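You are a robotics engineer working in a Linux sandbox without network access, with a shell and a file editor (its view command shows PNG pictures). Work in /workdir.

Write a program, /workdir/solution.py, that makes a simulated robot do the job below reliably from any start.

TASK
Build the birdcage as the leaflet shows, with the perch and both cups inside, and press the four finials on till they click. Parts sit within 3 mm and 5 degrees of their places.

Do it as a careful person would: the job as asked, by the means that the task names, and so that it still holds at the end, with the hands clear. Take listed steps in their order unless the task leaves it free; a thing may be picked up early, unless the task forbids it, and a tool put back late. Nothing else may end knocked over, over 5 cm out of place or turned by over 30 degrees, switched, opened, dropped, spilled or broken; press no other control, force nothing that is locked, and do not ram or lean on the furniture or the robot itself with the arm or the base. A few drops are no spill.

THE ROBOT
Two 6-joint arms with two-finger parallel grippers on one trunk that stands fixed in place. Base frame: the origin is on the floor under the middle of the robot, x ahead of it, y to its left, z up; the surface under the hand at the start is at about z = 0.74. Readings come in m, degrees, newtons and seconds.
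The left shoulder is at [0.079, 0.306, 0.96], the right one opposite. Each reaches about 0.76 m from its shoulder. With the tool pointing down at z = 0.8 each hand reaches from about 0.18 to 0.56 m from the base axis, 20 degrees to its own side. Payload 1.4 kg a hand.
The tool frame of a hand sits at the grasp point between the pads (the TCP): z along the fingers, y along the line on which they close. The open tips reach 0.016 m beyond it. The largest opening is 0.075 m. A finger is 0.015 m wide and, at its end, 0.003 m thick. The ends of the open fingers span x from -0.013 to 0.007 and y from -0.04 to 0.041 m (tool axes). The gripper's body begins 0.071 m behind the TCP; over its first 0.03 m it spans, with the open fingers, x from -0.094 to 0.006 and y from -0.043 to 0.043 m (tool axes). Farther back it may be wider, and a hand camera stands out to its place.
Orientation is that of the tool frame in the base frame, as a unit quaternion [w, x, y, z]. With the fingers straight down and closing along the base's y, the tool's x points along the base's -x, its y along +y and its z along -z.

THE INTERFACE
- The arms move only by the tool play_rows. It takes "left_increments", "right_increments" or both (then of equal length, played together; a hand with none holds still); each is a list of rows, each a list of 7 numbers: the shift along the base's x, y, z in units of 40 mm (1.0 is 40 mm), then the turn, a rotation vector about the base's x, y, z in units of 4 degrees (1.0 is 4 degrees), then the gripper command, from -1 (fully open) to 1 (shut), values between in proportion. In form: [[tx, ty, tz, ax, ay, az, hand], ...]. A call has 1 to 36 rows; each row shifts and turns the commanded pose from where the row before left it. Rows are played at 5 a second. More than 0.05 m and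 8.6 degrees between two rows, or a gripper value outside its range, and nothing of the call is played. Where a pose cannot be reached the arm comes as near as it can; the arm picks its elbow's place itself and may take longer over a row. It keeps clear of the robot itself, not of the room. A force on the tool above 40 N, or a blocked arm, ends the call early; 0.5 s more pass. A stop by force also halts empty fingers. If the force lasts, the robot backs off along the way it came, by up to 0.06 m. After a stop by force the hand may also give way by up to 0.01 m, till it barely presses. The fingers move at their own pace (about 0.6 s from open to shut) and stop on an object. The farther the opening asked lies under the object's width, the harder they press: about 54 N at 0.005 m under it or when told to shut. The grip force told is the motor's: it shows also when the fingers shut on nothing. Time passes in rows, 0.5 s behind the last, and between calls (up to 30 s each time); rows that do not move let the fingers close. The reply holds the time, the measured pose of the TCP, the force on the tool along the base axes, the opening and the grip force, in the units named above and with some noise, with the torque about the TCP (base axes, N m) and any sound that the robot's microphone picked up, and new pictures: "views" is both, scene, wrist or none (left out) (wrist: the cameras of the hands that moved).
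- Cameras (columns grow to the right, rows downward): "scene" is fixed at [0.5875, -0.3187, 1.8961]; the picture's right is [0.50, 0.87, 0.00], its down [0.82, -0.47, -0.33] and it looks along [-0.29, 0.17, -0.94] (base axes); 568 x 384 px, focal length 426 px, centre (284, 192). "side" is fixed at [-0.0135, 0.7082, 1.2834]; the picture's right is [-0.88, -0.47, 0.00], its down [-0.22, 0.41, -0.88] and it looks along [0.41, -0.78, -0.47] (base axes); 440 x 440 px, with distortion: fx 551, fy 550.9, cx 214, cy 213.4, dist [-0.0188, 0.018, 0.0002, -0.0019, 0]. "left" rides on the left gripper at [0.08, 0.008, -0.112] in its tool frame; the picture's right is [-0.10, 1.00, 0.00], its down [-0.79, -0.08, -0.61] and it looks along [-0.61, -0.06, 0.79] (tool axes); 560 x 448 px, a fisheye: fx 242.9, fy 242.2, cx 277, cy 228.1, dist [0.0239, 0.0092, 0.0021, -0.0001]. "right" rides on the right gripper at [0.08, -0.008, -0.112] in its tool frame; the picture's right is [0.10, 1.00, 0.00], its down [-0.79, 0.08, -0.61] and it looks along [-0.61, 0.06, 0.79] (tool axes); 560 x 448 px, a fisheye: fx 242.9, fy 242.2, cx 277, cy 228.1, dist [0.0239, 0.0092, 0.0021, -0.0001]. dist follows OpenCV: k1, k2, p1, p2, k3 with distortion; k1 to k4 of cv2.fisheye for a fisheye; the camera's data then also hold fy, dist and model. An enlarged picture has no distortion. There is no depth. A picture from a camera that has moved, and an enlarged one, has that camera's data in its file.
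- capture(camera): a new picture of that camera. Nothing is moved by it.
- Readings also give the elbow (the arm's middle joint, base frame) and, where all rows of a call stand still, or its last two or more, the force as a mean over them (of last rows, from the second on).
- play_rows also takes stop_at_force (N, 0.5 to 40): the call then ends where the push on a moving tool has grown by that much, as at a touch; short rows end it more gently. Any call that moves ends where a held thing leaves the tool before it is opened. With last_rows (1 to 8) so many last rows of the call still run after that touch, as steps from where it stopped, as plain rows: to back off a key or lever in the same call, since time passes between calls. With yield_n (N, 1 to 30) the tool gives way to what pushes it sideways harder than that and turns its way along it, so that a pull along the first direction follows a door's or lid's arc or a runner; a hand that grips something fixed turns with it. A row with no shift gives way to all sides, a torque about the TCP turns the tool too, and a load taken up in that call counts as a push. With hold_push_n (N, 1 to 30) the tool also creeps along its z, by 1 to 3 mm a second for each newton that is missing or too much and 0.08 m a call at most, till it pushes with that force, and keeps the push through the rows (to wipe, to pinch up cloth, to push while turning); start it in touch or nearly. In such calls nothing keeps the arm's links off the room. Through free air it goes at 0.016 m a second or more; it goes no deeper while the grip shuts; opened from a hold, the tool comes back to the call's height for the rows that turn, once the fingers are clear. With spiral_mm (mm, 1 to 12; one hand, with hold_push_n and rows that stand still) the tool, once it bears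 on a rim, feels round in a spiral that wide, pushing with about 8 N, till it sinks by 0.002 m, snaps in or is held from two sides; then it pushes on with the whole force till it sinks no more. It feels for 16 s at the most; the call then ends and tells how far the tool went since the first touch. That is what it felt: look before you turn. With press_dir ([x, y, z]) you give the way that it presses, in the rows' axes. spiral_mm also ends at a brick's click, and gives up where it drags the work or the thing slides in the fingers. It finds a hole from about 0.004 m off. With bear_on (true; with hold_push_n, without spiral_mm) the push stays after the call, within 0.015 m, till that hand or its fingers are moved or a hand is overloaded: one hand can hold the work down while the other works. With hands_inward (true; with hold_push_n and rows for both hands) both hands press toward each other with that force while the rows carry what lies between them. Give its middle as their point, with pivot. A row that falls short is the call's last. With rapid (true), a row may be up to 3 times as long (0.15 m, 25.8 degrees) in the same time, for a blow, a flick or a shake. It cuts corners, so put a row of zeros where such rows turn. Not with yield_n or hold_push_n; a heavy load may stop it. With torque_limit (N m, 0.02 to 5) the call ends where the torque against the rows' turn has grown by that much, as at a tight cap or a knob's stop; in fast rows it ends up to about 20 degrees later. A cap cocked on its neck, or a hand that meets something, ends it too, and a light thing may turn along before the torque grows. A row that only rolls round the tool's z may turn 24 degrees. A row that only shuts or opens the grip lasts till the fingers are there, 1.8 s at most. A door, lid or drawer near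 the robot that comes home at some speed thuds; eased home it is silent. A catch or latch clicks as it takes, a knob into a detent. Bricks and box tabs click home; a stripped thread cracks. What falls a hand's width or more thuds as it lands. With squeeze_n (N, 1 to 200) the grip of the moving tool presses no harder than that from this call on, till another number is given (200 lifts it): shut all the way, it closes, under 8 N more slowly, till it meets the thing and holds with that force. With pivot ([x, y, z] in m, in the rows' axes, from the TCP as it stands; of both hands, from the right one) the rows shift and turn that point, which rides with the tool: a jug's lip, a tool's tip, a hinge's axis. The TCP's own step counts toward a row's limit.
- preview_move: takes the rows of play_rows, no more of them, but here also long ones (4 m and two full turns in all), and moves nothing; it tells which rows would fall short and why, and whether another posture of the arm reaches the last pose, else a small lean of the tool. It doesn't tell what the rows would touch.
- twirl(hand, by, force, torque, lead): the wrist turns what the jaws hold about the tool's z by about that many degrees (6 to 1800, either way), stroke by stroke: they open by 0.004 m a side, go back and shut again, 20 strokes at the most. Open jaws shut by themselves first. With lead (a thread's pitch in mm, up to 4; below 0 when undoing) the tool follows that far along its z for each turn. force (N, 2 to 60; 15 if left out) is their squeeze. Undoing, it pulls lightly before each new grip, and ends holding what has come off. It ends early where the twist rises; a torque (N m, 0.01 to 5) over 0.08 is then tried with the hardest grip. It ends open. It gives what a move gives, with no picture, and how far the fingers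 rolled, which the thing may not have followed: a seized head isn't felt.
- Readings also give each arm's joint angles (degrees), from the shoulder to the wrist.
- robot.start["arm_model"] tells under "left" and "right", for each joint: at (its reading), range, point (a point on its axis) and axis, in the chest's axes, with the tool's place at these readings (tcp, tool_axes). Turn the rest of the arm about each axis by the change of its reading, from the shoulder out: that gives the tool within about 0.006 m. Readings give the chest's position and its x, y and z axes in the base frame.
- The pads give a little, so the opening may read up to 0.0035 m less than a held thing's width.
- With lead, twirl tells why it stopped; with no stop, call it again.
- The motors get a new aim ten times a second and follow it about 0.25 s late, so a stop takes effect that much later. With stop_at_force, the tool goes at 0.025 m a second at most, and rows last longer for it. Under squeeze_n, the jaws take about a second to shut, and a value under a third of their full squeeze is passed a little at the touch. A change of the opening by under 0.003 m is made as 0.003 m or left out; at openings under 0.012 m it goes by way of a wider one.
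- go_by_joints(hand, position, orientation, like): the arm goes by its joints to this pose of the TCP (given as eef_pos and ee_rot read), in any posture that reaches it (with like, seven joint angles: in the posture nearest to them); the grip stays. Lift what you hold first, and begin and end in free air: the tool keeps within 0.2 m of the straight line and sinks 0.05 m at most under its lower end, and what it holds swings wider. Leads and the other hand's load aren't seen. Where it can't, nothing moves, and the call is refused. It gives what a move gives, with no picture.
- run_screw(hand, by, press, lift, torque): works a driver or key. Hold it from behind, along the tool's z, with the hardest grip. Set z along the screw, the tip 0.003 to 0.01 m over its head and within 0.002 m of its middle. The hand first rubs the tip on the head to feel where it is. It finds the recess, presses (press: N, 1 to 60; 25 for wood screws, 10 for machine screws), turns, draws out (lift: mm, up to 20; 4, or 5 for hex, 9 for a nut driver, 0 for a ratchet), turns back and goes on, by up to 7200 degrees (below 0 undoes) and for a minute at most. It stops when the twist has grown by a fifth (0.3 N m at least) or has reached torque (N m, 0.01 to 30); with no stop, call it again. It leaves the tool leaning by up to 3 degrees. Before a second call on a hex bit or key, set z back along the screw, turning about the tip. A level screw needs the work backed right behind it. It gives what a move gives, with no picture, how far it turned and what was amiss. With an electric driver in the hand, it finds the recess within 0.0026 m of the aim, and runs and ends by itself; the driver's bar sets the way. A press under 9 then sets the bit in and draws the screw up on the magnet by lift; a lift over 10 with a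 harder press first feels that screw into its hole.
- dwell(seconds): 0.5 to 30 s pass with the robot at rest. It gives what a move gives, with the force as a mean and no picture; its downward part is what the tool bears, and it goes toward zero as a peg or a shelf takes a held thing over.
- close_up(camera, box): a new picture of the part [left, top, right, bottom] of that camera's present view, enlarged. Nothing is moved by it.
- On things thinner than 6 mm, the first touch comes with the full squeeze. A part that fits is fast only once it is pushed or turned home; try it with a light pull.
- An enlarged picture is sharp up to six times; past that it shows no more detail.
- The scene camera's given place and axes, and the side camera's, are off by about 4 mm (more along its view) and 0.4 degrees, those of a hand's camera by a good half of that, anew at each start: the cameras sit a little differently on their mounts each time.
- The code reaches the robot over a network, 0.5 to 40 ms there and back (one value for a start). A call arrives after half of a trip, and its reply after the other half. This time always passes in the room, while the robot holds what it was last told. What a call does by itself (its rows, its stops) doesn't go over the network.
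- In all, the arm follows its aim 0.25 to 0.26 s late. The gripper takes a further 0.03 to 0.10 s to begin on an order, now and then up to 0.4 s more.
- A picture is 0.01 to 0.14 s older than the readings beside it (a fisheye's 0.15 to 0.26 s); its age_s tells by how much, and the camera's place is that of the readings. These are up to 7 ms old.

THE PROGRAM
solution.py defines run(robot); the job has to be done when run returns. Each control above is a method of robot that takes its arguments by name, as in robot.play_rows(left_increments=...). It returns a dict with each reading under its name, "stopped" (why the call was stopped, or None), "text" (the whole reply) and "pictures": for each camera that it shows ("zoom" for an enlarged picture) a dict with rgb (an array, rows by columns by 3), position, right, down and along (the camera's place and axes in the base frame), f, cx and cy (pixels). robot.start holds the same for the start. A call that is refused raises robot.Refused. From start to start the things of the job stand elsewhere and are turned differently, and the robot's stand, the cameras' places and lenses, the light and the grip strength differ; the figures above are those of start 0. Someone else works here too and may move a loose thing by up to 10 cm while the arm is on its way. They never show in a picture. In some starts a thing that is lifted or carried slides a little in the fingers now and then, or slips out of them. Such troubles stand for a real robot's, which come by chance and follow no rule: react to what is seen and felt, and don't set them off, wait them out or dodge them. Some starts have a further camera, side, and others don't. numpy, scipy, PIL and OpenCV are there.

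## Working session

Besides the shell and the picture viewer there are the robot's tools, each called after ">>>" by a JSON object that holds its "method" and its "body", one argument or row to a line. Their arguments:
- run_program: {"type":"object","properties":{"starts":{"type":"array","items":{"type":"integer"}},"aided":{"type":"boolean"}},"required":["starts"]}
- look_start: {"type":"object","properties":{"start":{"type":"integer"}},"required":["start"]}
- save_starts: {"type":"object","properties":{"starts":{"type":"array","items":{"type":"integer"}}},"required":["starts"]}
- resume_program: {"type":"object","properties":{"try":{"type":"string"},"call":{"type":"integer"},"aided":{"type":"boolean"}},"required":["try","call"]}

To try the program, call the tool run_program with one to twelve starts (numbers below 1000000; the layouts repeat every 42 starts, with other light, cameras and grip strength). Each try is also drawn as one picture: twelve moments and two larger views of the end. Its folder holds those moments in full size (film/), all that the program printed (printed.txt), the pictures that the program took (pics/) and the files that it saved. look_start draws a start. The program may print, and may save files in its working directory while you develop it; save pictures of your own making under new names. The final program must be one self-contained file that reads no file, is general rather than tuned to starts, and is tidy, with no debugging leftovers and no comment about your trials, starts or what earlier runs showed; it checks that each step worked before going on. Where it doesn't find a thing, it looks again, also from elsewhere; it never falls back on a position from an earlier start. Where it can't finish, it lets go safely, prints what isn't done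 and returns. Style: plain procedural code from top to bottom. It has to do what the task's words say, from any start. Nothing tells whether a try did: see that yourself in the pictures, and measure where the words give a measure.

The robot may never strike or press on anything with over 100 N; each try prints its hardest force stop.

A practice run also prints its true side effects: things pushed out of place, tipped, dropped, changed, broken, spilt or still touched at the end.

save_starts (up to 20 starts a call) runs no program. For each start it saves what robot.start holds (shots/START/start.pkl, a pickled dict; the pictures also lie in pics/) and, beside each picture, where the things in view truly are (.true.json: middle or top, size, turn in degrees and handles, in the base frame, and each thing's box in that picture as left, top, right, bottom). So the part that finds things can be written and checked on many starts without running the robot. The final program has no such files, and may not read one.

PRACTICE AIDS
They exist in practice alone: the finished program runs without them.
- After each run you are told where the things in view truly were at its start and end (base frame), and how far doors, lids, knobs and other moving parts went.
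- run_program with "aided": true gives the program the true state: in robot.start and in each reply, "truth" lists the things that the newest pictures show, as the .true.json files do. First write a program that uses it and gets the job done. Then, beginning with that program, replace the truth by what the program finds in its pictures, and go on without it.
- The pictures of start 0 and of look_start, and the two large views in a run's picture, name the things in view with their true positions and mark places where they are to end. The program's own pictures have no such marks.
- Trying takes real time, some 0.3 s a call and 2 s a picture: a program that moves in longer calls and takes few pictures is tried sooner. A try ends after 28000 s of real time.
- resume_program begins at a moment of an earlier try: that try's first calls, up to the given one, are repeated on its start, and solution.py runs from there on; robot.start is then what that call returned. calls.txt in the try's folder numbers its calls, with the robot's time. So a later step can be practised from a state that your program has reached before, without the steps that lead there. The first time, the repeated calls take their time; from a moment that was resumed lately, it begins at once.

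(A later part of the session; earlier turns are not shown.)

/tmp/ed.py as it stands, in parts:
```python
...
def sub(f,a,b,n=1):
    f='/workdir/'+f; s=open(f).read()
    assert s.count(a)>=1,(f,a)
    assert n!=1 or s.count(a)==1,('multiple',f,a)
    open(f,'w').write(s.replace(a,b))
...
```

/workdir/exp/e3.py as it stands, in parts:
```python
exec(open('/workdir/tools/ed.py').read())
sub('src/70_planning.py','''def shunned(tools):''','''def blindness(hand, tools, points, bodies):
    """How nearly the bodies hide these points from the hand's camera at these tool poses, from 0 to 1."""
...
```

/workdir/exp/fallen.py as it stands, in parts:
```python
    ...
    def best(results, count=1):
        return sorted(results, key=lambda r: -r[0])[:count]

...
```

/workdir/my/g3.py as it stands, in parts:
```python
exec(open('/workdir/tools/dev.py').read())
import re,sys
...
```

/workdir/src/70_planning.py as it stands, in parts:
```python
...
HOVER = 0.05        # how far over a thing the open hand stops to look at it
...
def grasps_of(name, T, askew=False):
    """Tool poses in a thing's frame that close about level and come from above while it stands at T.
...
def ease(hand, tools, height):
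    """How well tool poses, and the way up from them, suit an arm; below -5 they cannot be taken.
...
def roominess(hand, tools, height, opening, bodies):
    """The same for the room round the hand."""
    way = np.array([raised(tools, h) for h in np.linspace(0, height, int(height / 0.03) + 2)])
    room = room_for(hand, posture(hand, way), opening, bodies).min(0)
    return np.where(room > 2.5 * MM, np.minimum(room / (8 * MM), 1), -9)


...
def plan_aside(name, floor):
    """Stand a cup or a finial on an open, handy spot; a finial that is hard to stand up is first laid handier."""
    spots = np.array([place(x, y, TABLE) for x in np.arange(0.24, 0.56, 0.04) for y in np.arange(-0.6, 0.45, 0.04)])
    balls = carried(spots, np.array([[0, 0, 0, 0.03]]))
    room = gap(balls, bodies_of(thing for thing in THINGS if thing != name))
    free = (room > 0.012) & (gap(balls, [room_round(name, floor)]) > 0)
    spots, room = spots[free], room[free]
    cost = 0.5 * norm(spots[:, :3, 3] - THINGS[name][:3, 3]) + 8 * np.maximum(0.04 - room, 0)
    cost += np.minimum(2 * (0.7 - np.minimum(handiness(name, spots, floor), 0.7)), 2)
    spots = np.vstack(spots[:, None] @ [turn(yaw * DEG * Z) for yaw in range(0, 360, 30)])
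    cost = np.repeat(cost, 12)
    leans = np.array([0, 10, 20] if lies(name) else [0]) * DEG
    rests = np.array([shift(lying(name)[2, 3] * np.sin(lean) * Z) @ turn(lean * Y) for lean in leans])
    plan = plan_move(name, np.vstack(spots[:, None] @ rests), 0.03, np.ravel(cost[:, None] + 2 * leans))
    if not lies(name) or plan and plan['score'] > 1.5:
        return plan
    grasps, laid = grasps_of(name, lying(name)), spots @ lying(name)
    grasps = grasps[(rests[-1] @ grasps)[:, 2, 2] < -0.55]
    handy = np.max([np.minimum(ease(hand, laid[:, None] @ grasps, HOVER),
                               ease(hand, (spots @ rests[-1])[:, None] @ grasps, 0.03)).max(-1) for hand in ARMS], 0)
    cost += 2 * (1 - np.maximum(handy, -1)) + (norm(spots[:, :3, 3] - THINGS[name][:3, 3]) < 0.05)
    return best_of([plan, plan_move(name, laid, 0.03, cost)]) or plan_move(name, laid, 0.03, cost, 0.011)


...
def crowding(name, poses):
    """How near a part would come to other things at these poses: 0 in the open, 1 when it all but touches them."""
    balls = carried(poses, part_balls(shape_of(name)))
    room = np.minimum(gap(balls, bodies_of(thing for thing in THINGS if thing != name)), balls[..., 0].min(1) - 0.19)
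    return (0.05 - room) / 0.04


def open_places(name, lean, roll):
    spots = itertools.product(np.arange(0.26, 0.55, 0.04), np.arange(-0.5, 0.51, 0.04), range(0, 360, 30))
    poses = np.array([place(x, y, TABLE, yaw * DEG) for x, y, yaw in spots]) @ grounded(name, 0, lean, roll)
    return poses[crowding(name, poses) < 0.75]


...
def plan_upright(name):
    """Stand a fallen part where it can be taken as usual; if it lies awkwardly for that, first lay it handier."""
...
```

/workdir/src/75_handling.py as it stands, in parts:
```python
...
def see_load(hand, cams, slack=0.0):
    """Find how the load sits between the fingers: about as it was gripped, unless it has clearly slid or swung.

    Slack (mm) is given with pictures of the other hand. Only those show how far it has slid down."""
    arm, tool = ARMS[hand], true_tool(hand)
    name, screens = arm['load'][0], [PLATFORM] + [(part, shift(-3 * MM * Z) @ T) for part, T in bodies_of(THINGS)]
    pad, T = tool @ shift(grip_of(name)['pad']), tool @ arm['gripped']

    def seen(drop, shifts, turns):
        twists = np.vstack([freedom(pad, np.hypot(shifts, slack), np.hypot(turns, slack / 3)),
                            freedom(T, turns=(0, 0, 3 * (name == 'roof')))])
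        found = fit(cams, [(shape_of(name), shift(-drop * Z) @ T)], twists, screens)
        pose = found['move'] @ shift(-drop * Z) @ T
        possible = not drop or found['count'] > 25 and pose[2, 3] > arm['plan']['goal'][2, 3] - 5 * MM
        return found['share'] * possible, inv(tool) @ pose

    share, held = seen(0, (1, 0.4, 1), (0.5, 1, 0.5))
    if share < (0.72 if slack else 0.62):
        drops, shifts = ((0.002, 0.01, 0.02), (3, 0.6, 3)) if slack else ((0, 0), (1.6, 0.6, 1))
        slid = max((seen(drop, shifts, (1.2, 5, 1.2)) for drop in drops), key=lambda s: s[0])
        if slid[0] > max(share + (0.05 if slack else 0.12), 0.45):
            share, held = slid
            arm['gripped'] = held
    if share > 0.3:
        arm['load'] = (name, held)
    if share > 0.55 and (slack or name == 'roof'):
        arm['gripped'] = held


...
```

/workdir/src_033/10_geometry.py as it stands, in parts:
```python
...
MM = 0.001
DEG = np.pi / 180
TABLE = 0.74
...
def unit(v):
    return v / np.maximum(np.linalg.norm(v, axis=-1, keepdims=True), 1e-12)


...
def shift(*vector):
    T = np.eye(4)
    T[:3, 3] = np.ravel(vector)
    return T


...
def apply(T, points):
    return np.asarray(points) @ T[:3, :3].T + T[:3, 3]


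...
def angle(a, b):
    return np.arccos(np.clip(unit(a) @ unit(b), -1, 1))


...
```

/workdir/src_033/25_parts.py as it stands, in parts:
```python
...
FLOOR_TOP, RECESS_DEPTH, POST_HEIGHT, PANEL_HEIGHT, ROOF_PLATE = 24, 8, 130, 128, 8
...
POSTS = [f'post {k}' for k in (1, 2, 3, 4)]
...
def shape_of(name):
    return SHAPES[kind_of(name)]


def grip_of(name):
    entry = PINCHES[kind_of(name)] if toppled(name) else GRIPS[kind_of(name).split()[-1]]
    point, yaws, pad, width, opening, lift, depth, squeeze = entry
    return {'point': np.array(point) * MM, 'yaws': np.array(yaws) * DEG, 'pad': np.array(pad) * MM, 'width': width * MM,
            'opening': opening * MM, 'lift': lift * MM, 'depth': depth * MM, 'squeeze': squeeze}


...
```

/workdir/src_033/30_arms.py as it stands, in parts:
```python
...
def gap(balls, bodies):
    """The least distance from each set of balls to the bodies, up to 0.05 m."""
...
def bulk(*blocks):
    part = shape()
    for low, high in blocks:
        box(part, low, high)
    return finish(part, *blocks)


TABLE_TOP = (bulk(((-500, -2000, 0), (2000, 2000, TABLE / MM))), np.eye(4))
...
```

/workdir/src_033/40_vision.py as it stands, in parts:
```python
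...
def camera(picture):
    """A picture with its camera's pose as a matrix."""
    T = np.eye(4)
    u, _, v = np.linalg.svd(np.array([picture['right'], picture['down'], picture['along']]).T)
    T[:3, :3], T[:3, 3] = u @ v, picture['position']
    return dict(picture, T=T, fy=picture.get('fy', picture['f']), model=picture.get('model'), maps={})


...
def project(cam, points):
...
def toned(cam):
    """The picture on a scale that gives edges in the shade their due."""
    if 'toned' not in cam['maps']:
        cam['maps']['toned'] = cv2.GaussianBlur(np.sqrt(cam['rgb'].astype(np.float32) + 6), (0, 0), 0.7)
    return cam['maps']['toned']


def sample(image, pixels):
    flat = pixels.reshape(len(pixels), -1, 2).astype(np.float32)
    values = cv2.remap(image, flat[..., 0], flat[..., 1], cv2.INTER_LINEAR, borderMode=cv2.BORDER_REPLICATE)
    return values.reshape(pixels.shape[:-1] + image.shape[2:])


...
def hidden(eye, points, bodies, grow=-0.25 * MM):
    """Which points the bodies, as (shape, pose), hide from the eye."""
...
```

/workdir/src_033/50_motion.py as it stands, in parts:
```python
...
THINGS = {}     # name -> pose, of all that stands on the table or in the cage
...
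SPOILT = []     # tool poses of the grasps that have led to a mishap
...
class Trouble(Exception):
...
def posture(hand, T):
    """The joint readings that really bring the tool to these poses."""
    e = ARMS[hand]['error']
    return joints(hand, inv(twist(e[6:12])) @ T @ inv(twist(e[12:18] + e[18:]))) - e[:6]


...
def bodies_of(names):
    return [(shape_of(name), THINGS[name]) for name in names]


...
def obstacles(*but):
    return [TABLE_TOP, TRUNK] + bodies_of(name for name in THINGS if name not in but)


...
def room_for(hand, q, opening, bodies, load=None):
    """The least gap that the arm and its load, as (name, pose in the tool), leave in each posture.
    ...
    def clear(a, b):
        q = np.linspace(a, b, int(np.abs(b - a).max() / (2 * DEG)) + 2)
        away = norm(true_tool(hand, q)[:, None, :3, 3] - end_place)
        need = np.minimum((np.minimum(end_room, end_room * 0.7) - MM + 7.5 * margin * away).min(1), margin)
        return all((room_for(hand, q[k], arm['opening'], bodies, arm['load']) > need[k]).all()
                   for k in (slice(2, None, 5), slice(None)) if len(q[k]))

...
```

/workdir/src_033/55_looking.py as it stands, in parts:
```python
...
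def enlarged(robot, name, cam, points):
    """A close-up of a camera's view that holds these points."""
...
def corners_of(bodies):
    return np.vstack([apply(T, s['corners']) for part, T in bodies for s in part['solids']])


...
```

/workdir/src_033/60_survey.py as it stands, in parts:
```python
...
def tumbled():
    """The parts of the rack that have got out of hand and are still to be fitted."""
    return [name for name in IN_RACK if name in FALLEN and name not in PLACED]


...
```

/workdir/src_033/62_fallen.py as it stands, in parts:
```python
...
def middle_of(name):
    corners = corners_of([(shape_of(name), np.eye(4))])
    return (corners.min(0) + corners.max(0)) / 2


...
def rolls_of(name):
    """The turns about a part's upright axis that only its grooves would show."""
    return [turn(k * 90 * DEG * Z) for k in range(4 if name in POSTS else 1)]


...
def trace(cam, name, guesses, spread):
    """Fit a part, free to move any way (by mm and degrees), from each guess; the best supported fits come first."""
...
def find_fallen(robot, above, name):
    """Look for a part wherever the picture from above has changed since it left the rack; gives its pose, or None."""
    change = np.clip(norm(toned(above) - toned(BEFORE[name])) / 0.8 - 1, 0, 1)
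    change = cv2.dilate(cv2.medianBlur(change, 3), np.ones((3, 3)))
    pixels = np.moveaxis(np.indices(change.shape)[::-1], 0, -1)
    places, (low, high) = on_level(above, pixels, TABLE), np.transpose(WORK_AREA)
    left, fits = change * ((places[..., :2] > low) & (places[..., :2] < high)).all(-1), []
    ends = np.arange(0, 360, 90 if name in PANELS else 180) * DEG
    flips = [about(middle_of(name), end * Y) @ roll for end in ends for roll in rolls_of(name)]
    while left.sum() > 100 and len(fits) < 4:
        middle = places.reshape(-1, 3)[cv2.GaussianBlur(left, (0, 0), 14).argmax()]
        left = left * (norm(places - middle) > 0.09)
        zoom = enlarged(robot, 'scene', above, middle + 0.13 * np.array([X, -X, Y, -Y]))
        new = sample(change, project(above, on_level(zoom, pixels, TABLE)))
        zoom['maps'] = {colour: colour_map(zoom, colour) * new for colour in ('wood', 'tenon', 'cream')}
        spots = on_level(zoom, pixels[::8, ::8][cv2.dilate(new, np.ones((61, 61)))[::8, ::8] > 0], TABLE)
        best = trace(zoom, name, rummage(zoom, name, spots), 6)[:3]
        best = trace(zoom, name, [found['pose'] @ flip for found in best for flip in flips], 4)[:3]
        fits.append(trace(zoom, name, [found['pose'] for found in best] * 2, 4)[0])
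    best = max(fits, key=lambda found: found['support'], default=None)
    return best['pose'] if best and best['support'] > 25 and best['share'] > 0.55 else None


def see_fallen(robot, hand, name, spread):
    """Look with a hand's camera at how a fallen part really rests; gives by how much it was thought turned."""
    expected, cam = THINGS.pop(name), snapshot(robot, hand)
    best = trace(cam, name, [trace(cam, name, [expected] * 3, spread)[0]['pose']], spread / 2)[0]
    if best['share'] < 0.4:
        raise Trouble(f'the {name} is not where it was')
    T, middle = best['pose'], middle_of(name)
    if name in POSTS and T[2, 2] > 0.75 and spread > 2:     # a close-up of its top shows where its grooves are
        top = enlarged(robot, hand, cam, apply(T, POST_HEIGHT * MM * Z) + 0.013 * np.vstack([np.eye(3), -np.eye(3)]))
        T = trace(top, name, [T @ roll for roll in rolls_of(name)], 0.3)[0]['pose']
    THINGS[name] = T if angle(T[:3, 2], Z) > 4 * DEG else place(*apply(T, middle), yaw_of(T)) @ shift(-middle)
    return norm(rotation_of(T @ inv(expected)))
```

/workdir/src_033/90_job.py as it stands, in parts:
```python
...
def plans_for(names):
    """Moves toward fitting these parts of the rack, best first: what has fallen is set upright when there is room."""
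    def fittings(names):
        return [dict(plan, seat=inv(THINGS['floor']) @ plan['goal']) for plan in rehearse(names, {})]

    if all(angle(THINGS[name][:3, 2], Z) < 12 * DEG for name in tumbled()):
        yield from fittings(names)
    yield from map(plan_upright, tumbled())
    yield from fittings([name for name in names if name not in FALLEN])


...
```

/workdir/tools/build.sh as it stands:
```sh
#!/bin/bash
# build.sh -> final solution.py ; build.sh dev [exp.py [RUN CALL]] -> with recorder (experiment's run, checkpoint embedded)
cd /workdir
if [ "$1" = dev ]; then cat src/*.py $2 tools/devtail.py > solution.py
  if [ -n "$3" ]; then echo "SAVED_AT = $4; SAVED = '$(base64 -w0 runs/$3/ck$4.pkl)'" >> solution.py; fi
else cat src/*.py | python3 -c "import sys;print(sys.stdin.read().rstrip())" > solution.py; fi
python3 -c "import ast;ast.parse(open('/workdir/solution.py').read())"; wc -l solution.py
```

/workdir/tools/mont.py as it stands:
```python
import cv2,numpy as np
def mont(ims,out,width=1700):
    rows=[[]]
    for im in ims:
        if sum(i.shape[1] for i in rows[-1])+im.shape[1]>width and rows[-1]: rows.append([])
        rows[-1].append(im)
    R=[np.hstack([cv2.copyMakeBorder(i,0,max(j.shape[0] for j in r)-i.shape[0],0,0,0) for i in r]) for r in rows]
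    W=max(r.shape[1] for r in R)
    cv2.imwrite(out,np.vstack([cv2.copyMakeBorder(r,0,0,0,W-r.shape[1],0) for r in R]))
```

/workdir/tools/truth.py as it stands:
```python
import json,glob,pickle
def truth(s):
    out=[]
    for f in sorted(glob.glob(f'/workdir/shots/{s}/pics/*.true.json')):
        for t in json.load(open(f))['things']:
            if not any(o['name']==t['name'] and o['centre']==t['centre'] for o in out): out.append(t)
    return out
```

View /workdir/my/a.png

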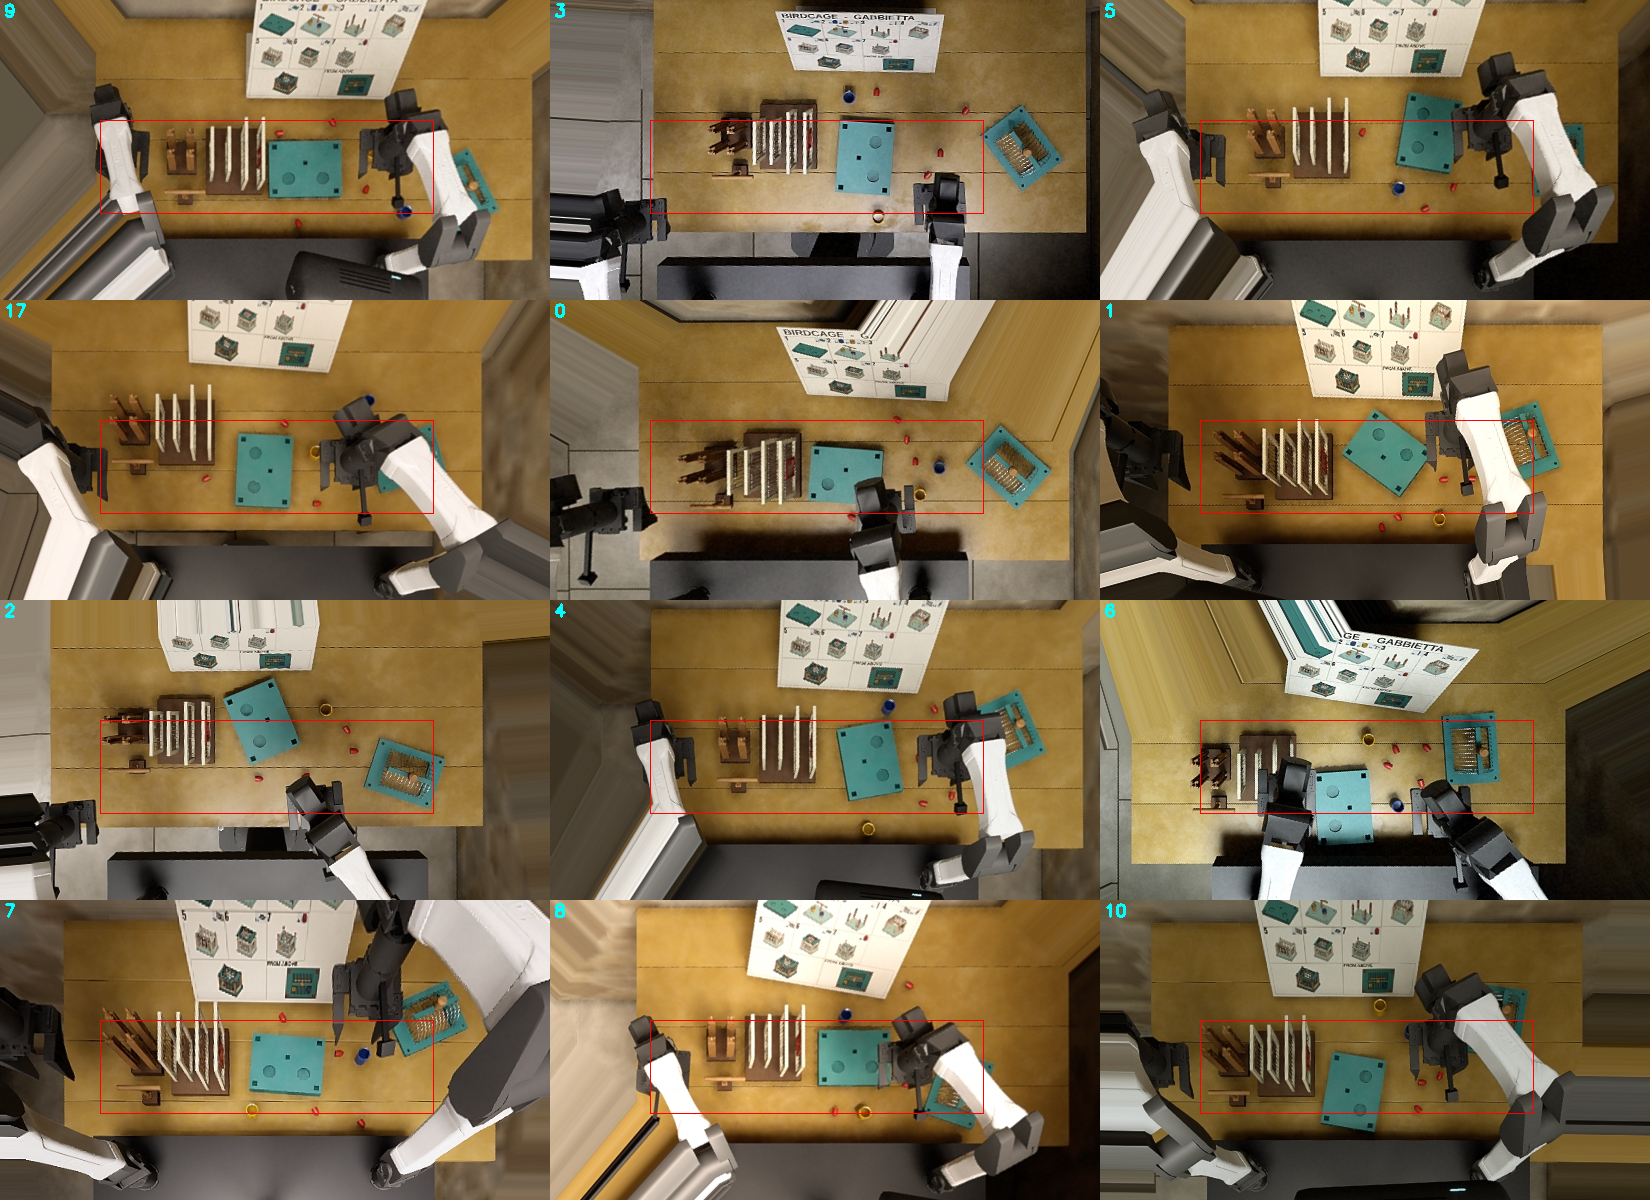

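```bash
cd /workdir; cat > my/g5.py <<'EOF'
exec(open('/workdir/tools/dev.py').read())
ims=[]
for s in range(42):
    st=pickle.load(open(f'/workdir/shots/{s}/start.pkl','rb'))
    cam=camera(st['pictures']['scene'])
    xs=np.arange(0.42,0.12,-0.003); ys=np.arange(0.8,-0.85,-0.003)
    P=np.array([[(x,y,TABLE) for y in ys] for x in xs])
    im=sample(cam['rgb'],project(cam,P))[...,::-1].copy()
    pt=lambda x,y:(int((0.8-y)/0.003),int((0.42-x)/0.003))
    cv2.rectangle(im,pt(.24,-.6),pt(.54,.44),(0,0,255),1)
    cv2.putText(im,str(s),(4,16),0,.55,(255,255,0),2); ims.append(im)
cv2.imwrite('/workdir/my/a.png',np.vstack([np.hstack(ims[i:i+3]) for i in range(0,42,3)]))
EOF
python3 my/g5.py
```

```text
(no output)
```

View /workdir/my/a.png

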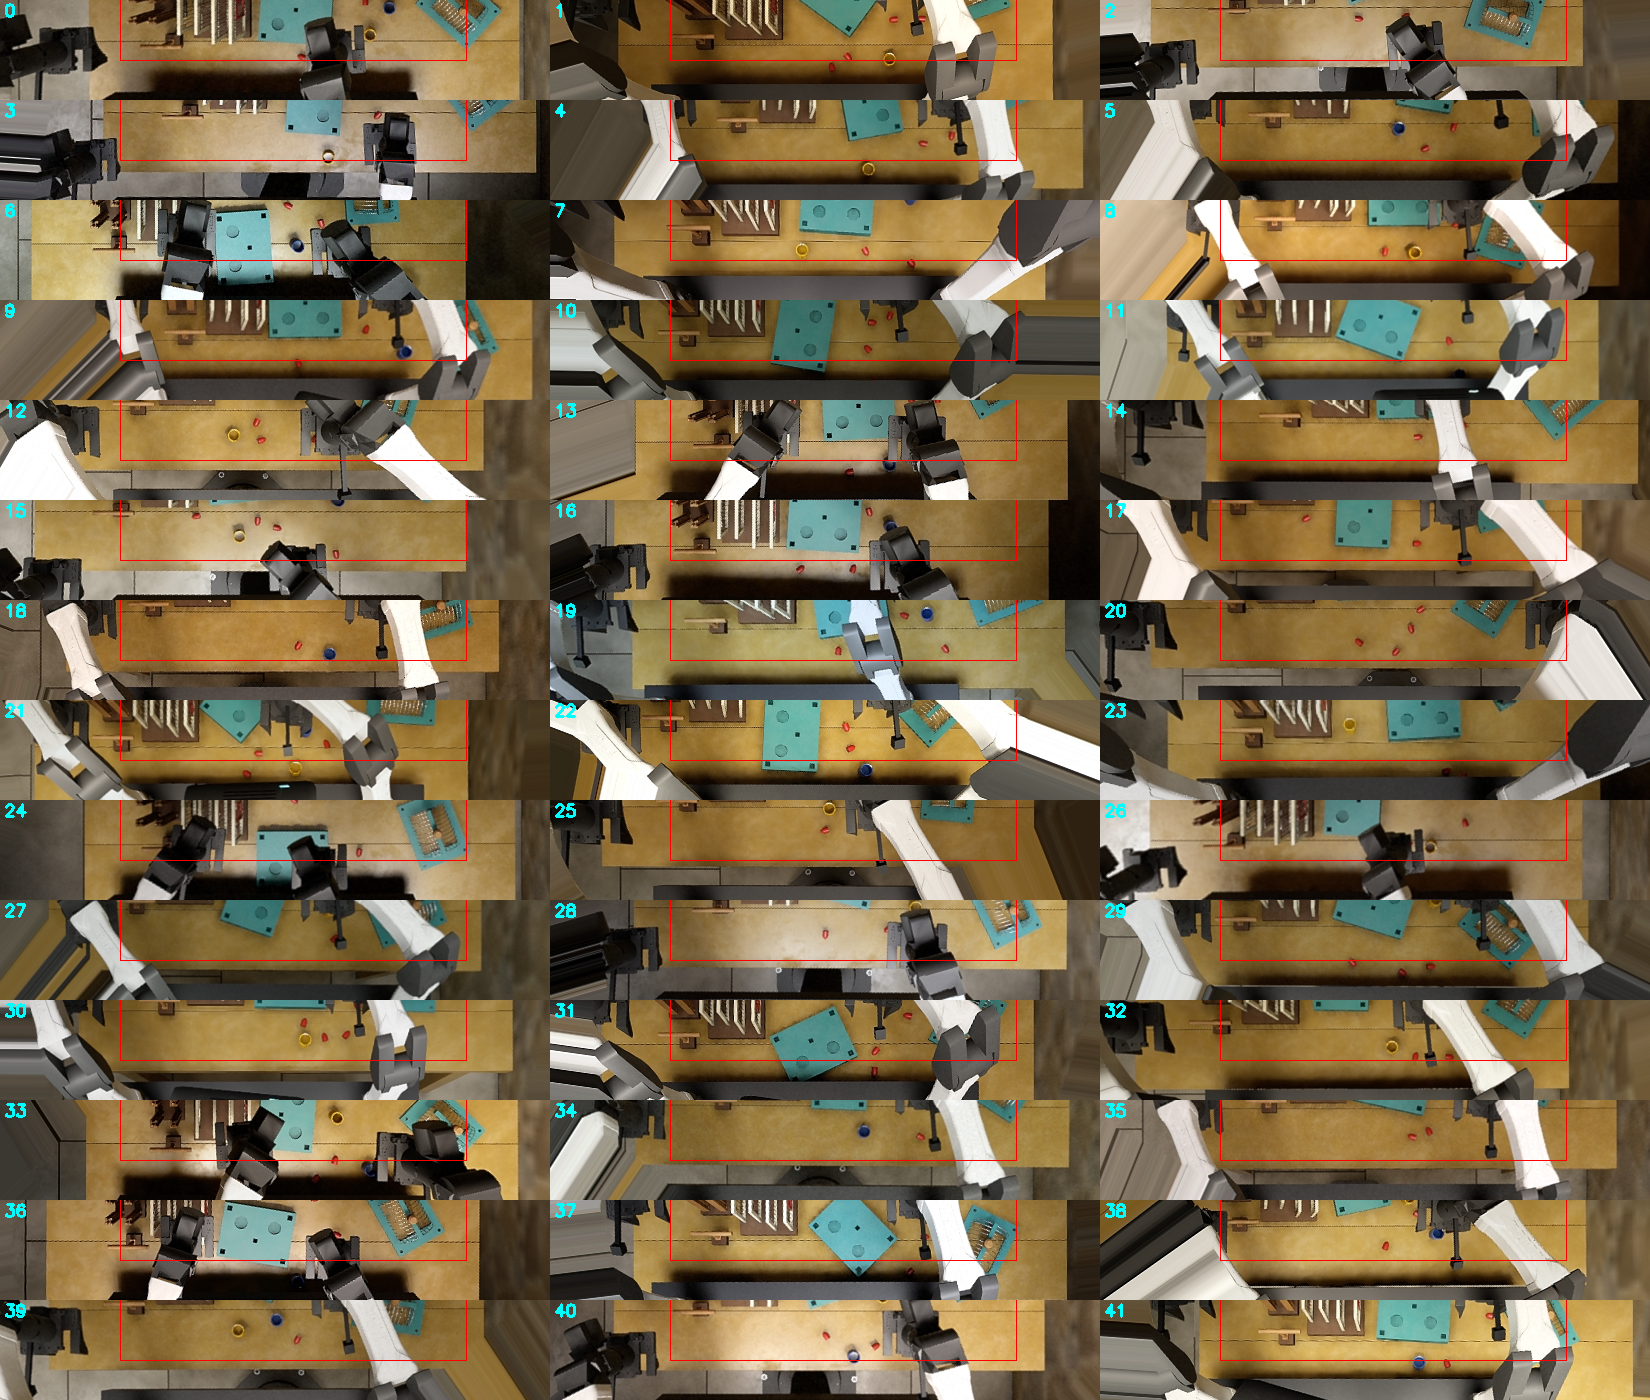

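```bash
cd /workdir; cat > my/g6.py <<'EOF'
exec(open('/workdir/tools/dev.py').read())
def load(run,n):
    for k,v in pickle.load(open(f'/workdir/runs/{run}/ck{n}.pkl','rb')).items():
        if k in globals(): globals()[k].clear(); (globals()[k].update if isinstance(v,(dict,set)) else globals()[k].extend)(v)
if __name__=='__main__':
  for run,n,name in (('034_start131',690,'post 4'),('034_start9',656,'post 1')):
    load(run,n); T=THINGS[name]; print(T.round(3), apply(T,middle_of(name)), len(SPOILT))
    g=grasps_of(name,T); hand='left'
    e=ease(hand,T@g,HOVER); ok=e>-5; print(len(g),ok.sum(),e[ok].round(2))
    ro=roominess(hand,T@g[ok],HOVER,grip_of(name)['opening'],obstacles()); print(ro.round(2))
    print('table room',(room_for(hand,posture(hand,T@g[ok]),grip_of(name)['opening'],[TABLE_TOP])/MM).round(0))
    t=time.time(); p=plan_upright(name); print(p and (p['score'],p['goal'].round(2)),time.time()-t)
EOF
python3 my/g6.py; grep -n "def toppled" -A6 src/*.py; grep -n "def obstacles" -A14 src/*.py;  grep -n "def room_for" -A22 src/*.py
```

```text
[[ 0.021 -0.19  -0.982  0.561]
 [-0.006  0.982 -0.19   0.444]
 [ 1.     0.01   0.019  0.739]
 [ 0.     0.     0.     1.   ]] [0.4941 0.4308 0.74  ] 6
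42 14 [0.53 0.72 0.85 0.96 0.53 0.72 0.85 0.96 0.32 0.53 0.72 0.85 0.96 0.94]
[-9. -9. -9. -9. -9. -9. -9. -9. -9. -9. -9. -9. -9. -9.]
table room [-7. -0. -1. -1. -7.  0. -0. -0. -0. -6.  1.  0.  0.  0.]
None 8.534421920776367
[[ 0.013  0.059  0.998  0.343]
 [ 1.    -0.009 -0.013  0.2  ]
 [ 0.008  0.998 -0.059  0.77 ]
 [ 0.     0.     0.     1.   ]] [0.4103 0.1989 0.7657] 6
36 11 [0.32 0.93 0.98 0.83 0.02 0.93 0.98 0.83 0.93 0.98 0.83]
[-9. -9. -9. -9. -9. -9. -9. -9. -9. -9. -9.]
table room [23. 26. 26. 27. 21. 24. 24. 25. 23. 23. 23.]
None 8.71959900856018
src/50_motion.py:129:def toppled(name):
src/50_motion.py-130-    """Whether a part of the rack lies on its side, or lay so when it was picked up."""
src/50_motion.py-131-    poses = [arm['plan']['start'] for arm in ARMS.values() if arm['load'] and arm['load'][0] == name]
src/50_motion.py-132-    return name in IN_RACK and (poses + [THINGS.get(name, np.eye(4))])[0][2, 2] < 0.75
src/50_motion.py-133-
src/50_motion.py-134-
src/50_motion.py-135-def other(hand):
src/50_motion.py:139:def obstacles(*but):
src/50_motion.py-140-    return [TABLE_TOP, TRUNK] + bodies_of(name for name in THINGS if name not in but)
src/50_motion.py-141-
src/50_motion.py-142-
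src/50_motion.py-143-def surroundings(hand):
src/50_motion.py-144-    return obstacles() + arm_bodies(other(hand)) + load_bodies(other(hand))
src/50_motion.py-145-
src/50_motion.py-146-
src/50_motion.py-147-def room_for(hand, q, opening, bodies, load=None):
src/50_motion.py-148-    """The least gap that the arm and its load, as (name, pose in the tool), leave in each posture.
src/50_motion.py-149-
src/50_motion.py-150-    The robot guards its trunk by its readings, so postures that read as near to it count as tight."""
src/50_motion.py-151-    e, balls = ARMS[hand]['error'], hand_balls(hand, opening)
src/50_motion.py-152-    as_read = gap(carried(frames(hand, q)[-1], balls), [TRUNK])
src/50_motion.py-153-    if load:
src/50_motion.py:147:def room_for(hand, q, opening, bodies, load=None):
src/50_motion.py-148-    """The least gap that the arm and its load, as (name, pose in the tool), leave in each posture.
src/50_motion.py-149-
src/50_motion.py-150-    The robot guards its trunk by its readings, so postures that read as near to it count as tight."""
src/50_motion.py-151-    e, balls = ARMS[hand]['error'], hand_balls(hand, opening)
src/50_motion.py-152-    as_read = gap(carried(frames(hand, q)[-1], balls), [TRUNK])
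src/50_motion.py-153-    if load:
src/50_motion.py-154-        balls = np.vstack([balls, carried(load[1], part_balls(shape_of(load[0])))])
src/50_motion.py-155-    return np.min([np.maximum(as_read, as_read / 4 + 4 * MM),
src/50_motion.py-156-                   gap(carried(true_tool(hand, q), balls), bodies + [SHOULDERS]),
src/50_motion.py-157-                   gap(carried(twist(e[6:12]), arm_balls(hand, q + e[:6])), bodies)], 0)
src/50_motion.py-158-
src/50_motion.py-159-
src/50_motion.py-160-def free_path(hand, goal, margin):
src/50_motion.py-161-    """Postures that lead to the goal, straight or by a way point or two; None if none are found.
src/50_motion.py-162-
src/50_motion.py-163-    They keep a margin to everything, which may shrink toward the ends."""
src/50_motion.py-164-    arm, start = ARMS[hand], aimed(hand)
src/50_motion.py-165-    bodies = surroundings(hand)
src/50_motion.py-166-    ends = np.array([start, goal])
src/50_motion.py-167-    end_room, end_place = room_for(hand, ends, arm['opening'], bodies, arm['load']), true_tool(hand, ends)[:, :3, 3]
src/50_motion.py-168-
src/50_motion.py-169-    def clear(a, b):
```

```bash
cd /workdir; python3 - <<'EOF'
exec(open('/workdir/tools/ed.py').read())
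sub('src/62_fallen.py',"""    return best['pose'] if best and best['support'] > 25 and best['share'] > 0.55 else None
""","""    if not best or best['support'] < 25 or best['share'] < 0.55:
        return None
    sight = above['T'][:3, 3] - best['pose'][:3, 3]     # the picture tells little of depth, but nothing is in the table
    sunk = max(TABLE - corners_of([(shape_of(name), best['pose'])])[:, 2].min(), 0)
    return shift(sunk * sight / sight[2]) @ best['pose']


def groove_sign(cam, T):
    \"\"\"How much the middle of a post's side toward x differs in shade from its flanks; a tenth if it is not in view.\"\"\"
    whole = bulk(((-10, -10, 0), (10, 10, POST_HEIGHT)), ((-5, -5, 0), (5, 5, POST_HEIGHT + 21)))
    eye, signs = cam['T'][:3, 3], []
    for face, spots in ((X, [(10, z) for z in range(45, POST_HEIGHT, 8)]), (Z, [(x, POST_HEIGHT) for x in (7, 8, 9)])):
        points = apply(T, np.array([[(x, y, z) for y in (-7.2, 7.2, -2.8, 0, 2.8)] for x, z in spots]) * MM)
        seen = ~hidden(eye, np.vstack(points), [(whole, T), *cam['screens']]).reshape(-1, 5).any(1)
        seen &= unit(eye - points[:, 3]) @ T[:3, :3] @ face > 0.15
        flanks, middle = np.split(np.log(sample(toned(cam), project(cam, points))).mean(-1), [2], 1)
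        contrast = np.maximum(flanks.min(1) - middle.min(1), middle.max(1) - flanks.max(1))
        signs += [np.median(contrast[seen])] if seen.any() else []
    return max(signs, default=0.1)
""")
sub('src/62_fallen.py',"""    if name in POSTS and T[2, 2] > 0.75 and spread > 2:     # a close-up of its top shows where its grooves are
        top = enlarged(robot, hand, cam, apply(T, POST_HEIGHT * MM * Z) + 0.013 * np.vstack([np.eye(3), -np.eye(3)]))
        T = trace(top, name, [T @ roll for roll in rolls_of(name)], 0.3)[0]['pose']
""","""    if name in POSTS and T[2, 2] > 0.75 and spread > 2:
        signs = np.array([groove_sign(cam, T @ roll) for roll in rolls_of(name)])
        T = T @ rolls_of(name)[np.argmax(signs + np.roll(signs, -1) + [0.05, 0, 0, 0])]
""")
sub('src/70_planning.py',"""    room = np.minimum(gap(balls, bodies_of(thing for thing in THINGS if thing != name)), balls[..., 0].min(1) - 0.19)
    return (0.05 - room) / 0.04
""","""    inside = np.minimum(balls[..., 0] - 0.2, 0.48 - np.abs(balls[..., 1])).min(1)
    return (0.05 - np.minimum(gap(balls, bodies_of(thing for thing in THINGS if thing != name)), inside)) / 0.04
""")
sub('src/70_planning.py','''"""How near a part would come to other things at these poses: 0 in the open, 1 when it all but touches them."""''','''"""How near a part at these poses would be to other things or the table's edge: 0 in the open, 1 all but there."""''')
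sub('src/70_planning.py',"np.arange(-0.6, 0.45, 0.04)])","np.arange(-0.56, 0.45, 0.04)])")
sub('src/70_planning.py',"np.arange(-0.5, 0.51, 0.04), range(0, 360, 30))","np.arange(-0.44, 0.45, 0.04), range(0, 360, 30))")
sub('src/90_job.py',"""    if all(angle(THINGS[name][:3, 2], Z) < 12 * DEG for name in tumbled()):
        yield from fittings(names)
    yield from map(plan_upright, tumbled())
""","""    leaning = [name for name in tumbled() if angle(THINGS[name][:3, 2], Z) > 12 * DEG]
    yield from map(plan_upright, leaning)
    yield from fittings([name for name in names if name not in leaning])
    yield from map(plan_upright, [name for name in tumbled() if name not in leaning])
""")
EOF
cat > my/g4.py <<'EOF'
exec(open('/workdir/tools/dev.py').read())
data=pickle.load(open('/workdir/my/rolls.pkl','rb'))
for run,n,tag,cam,T,others in data:
    if T[2,2]<.75: continue
    s=np.array([groove_sign(cam,T@r) for r in rolls_of('post 1')])
    sc=s+np.roll(s,-1)
    k=np.argmax(sc+[.05,0,0,0]); margin=sc[0]-sc[1:].max()
    if tag!='rack' or margin<.06: print(run,n,tag,(s*100).round(),'k',k,'margin %.2f'%margin,'x',(T@rolls_of('post 1')[k])[:2,0].round(2))
EOF
python3 my/g4.py
```

```text
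030_start129 232 rack [10. 48.  5. -2.] k 0 margin 0.05 x [-0.01 -1.  ]
030_start129 253 rack [38. 10. -4.  9.] k 0 margin 0.01 x [-0.02 -1.  ]
030_start129 275 rack [24. 10. -3.  5.] k 0 margin 0.05 x [-0. -1.]
030_start132 313 rack [10. 12.  6. -7.] k 0 margin 0.04 x [ 0. -1.]
030_start132 314 rack [10. 12.  6. -7.] k 0 margin 0.04 x [ 0. -1.]
030_start132 331 rack [63. -2. 10.  2.] k 0 margin -0.04 x [ 0. -1.]
029_start126 188 rack [ 10.  44.  12. -13.] k 0 margin -0.02 x [-0. -1.]
029_start126 189 rack [10. 25.  3. 25.] k 0 margin 0.01 x [ 0.02 -1.  ]
029_start127 206 rack [10. 20.  7. -6.] k 0 margin 0.03 x [ 0.01 -1.  ]
029_start127 236 rack [20. 10. -1.  4.] k 0 margin 0.06 x [ 0. -1.]
030_start133 216 rack [10. 68.  7.  4.] k 0 margin 0.03 x [ 0.01 -1.  ]
030_start133 217 rack [10.  4.  6.  0.] k 0 margin 0.04 x [ 0. -1.]
030_start133 238 rack [55. -4. 10.  8.] k 3 margin -0.11 x [-1.    0.02]
030_start133 248 rack [37. 10. -4.  5.] k 0 margin 0.05 x [ 0. -1.]
029_start128 234 rack [29. 10. -1.  5.] k 0 margin 0.05 x [-0. -1.]
029_start128 243 rack [11. 10. -3.  6.] k 0 margin 0.04 x [-0.01 -1.  ]
029_start128 244 rack [ 5. 10.  1.  2.] k 0 margin 0.04 x [-0.01 -1.  ]
029_start182 296 rack [25. 10. -4.  6.] k 0 margin 0.04 x [ 0.01 -1.  ]
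028_start125 204 rack [10. 41.  7. -0.] k 0 margin 0.03 x [-0.01 -1.  ]
028_start125 216 rack [62. -1. 10. -1.] k 0 margin -0.00 x [-0.01 -1.  ]
028_start151 230 rack [10. -5.  8. -2.] k 0 margin -0.03 x [-0.01 -1.  ]
028_start151 252 rack [40. 10. -3.  8.] k 0 margin 0.02 x [-0.01 -1.  ]
027_start121 283 rack [10. 52.  9. -7.] k 0 margin 0.01 x [-0.01 -1.  ]
027_start121 316 rack [31. 10. -3.  4.] k 0 margin 0.06 x [-0. -1.]
027_start122 261 rack [10. 31.  7. 24.] k 0 margin 0.03 x [ 0. -1.]
027_start122 270 rack [61. -5. 10. 20.] k 3 margin -0.25 x [-1.   -0.02]
027_start122 315 rack [18. 10.  0. 10.] k 0 margin -0.00 x [-0. -1.]
034_start3 402  post 4 turned 1.2 [30 [10. 50.  2. 34.] k 0 margin 0.08 x [-0.48  0.87]
034_start3 410  post 4 turned 0.7 [30 [23. 14.  1. 10.] k 0 margin 0.04 x [-0.5   0.87]
034_start3 418  post 4 turned 0.4 [30 [-1. 14.  1. 10.] k 0 margin -0.02 x [-0.5   0.87]
034_start3 540  post 1 turned 90.3 [2 [10. 54.  2. 10.] k 0 margin 0.08 x [0.49 0.87]
034_start3 548  post 1 turned 1.3 [26 [10. -7.  9. 58.] k 3 margin -0.65 x [0.51 0.86]
034_start3 556  post 1 turned 1.6 [25 [10. -1.  3. 39.] k 3 margin -0.40 x [0.49 0.87]
034_start131 385  post 1 turned 89.8 [3 [10. 34.  8. -2.] k 0 margin 0.02 x [ 0.29 -0.96]
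034_start131 393  post 1 turned 90.0 [3 [ 4. 35. 10.  0.] k 1 margin -0.06 x [ 0.29 -0.96]
034_start131 401  post 1 turned 0.5 [31 [40. 10. -2.  0.] k 0 margin 0.10 x [ 0.29 -0.96]
034_start131 409  post 1 turned 0.2 [31 [29. 10. -2.  4.] k 0 margin 0.06 x [ 0.29 -0.96]
034_start17 488  post 1 turned 89.6 [3 [68.  1. 10. 34.] k 3 margin -0.32 x [0.49 0.87]
034_start17 496  post 1 turned 1.2 [30 [21. 43. -1. 10.] k 0 margin 0.21 x [0.48 0.88]
034_start17 504  post 1 turned 0.8 [30 [-16.  61. -13.  10.] k 0 margin -0.03 x [0.47 0.88]
034_start17 696  post 4 turned 1.6 [26 [ 92. 113.  10.  23.] k 0 margin 0.82 x [-0.03  1.  ]
034_start17 704  post 4 turned 1.0 [26 [10. 57.  3. -1.] k 0 margin 0.07 x [-0.01  1.  ]
034_start17 712  post 4 turned 0.9 [26 [10. 21. 11. -7.] k 0 margin -0.01 x [-0.02  1.  ]
034_start9 649  post 4 turned 1.8 [34 [ 2. 10. 85.  1.] k 1 margin -0.83 x [ 0.53 -0.85]
034_start9 657  post 4 turned 88.7 [3 [ 0. 32. 10.  0.] k 1 margin -0.10 x [ 0.5  -0.86]
034_start9 665  post 4 turned 1.1 [34 [10. 51.  2.  3.] k 0 margin 0.08 x [ 0.5  -0.87]
034_start9 673  post 4 turned 1.3 [34 [10. 18.  2.  1.] k 0 margin 0.08 x [ 0.51 -0.86]
034_start9 678  post 4 turned 89.2 [3 [10.  7.  1.  2.] k 0 margin 0.04 x [ 0.87 -0.49]
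034_start9 686  post 4 turned 88.0 [3 [-4. 10. 20.  7.] k 1 margin -0.24 x [ 0.85 -0.52]
034_start9 694  post 4 turned 1.2 [30 [56. 10. -1.  2.] k 0 margin 0.08 x [ 0.87 -0.49]
034_start9 702  post 4 turned 0.5 [30 [25. 10. -6.  3.] k 0 margin 0.07 x [ 0.87 -0.5 ]
034_start9 707  post 4 turned 4.1 [25 [35. 10. -3.  0.] k 0 margin 0.10 x [ 0.86 -0.51]
034_start9 715  post 4 turned 7.1 [25 [55. 10. 10.  1.] k 0 margin 0.09 x [ 0.84 -0.52]
```

```bash
cd /workdir; python3 - <<'EOF'
exec(open('/workdir/tools/ed.py').read())
sub('src/62_fallen.py',"max(signs, default=0.1)","max(signs, default=0.15)")
sub('src/62_fallen.py',"differs in shade from its flanks; a tenth if it is not in view.","differs in shade from its flanks; middling if it is not in view.")
sub('src/62_fallen.py',"[0.05, 0, 0, 0]","[0.04, 0, 0, 0]")
EOF
python3 my/g4.py | grep -v "k 0" ; cat exp/drops4.py; tools/build.sh; python3 tools/lint.py; cat tools/mockall.sh
cat > my/g7.py <<'EOF'
exec(open('/workdir/my/g6.py').read().split("if __name__")[0])
load('034_start131',690); name='post 4'; THINGS[name]=shift(0.011*Z)@THINGS[name]
t=time.time(); p=plan_upright(name); print(p and (p['score'],p['goal'].round(2)),time.time()-t)
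EOF
python3 my/g7.py
```

```text
030_start133 238 rack [55. -4. 15.  8.] k 3 margin -0.11 x [-1.    0.02]
027_start122 270 rack [61. -5. 15. 20.] k 3 margin -0.25 x [-1.   -0.02]
034_start3 548  post 1 turned 1.3 [26 [15. -7.  9. 58.] k 3 margin -0.65 x [0.51 0.86]
034_start3 556  post 1 turned 1.6 [25 [15. -1.  3. 39.] k 3 margin -0.40 x [0.49 0.87]
034_start131 393  post 1 turned 90.0 [3 [ 4. 35. 15.  0.] k 1 margin -0.11 x [ 0.29 -0.96]
034_start17 488  post 1 turned 89.6 [3 [68.  1. 15. 34.] k 3 margin -0.32 x [0.49 0.87]
034_start9 649  post 4 turned 1.8 [34 [ 2. 15. 85.  1.] k 1 margin -0.83 x [ 0.53 -0.85]
034_start9 657  post 4 turned 88.7 [3 [ 0. 32. 15.  0.] k 1 margin -0.15 x [ 0.5  -0.86]
034_start9 686  post 4 turned 88.0 [3 [-4. 15. 20.  7.] k 1 margin -0.24 x [ 0.85 -0.52]
DROPS = {}
_run0 = run
def run(robot):
    g = np.random.default_rng(int(abs(robot.start['left_eef_pos'][0]) * 1e6 + abs(robot.start['right_eef_pos'][1]) * 1e5))
    for name in ('post 1', 'post 4', PANELS[g.integers(3)], 'door panel'):
        DROPS[name] = int(g.integers(2, 14))
    say('DROPS', DROPS)
    del STEPS[5:]
    _run0(robot)
2327 solution.py
unused top: ['run']
grip_of shadows {'lift'}
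search_by_hand shadows {'spot'}
triple blanks 0 ends ' PLACED))\n    withdraw(robot)\n'
#!/bin/bash
cd /workdir; export OMP_NUM_THREADS=1 OPENBLAS_NUM_THREADS=1
cp solution.py /tmp/sol_mock.py; cp tools/mock.py /tmp/mock_copy.py
echo ${@:-$(seq 0 41)} | tr ' ' '\n' | xargs -P2 -I{} sh -c 'python3 /tmp/mock_copy.py {} 2>&1 | tr "\n" " " | cut -c1-330; echo' | grep --line-buffered .
(np.float64(2.935141243398165), array([[-0.5 , -0.87,  0.  ,  0.42],
       [ 0.87, -0.5 ,  0.  ,  0.4 ],
       [ 0.  ,  0.  ,  1.  ,  0.75],
       [ 0.  ,  0.  ,  0.  ,  1.  ]])) 2.699105978012085
```

```bash
cd /workdir; cp -r src src_035; tools/build.sh dev exp/drops4.py
```

```text
2481 solution.py
```

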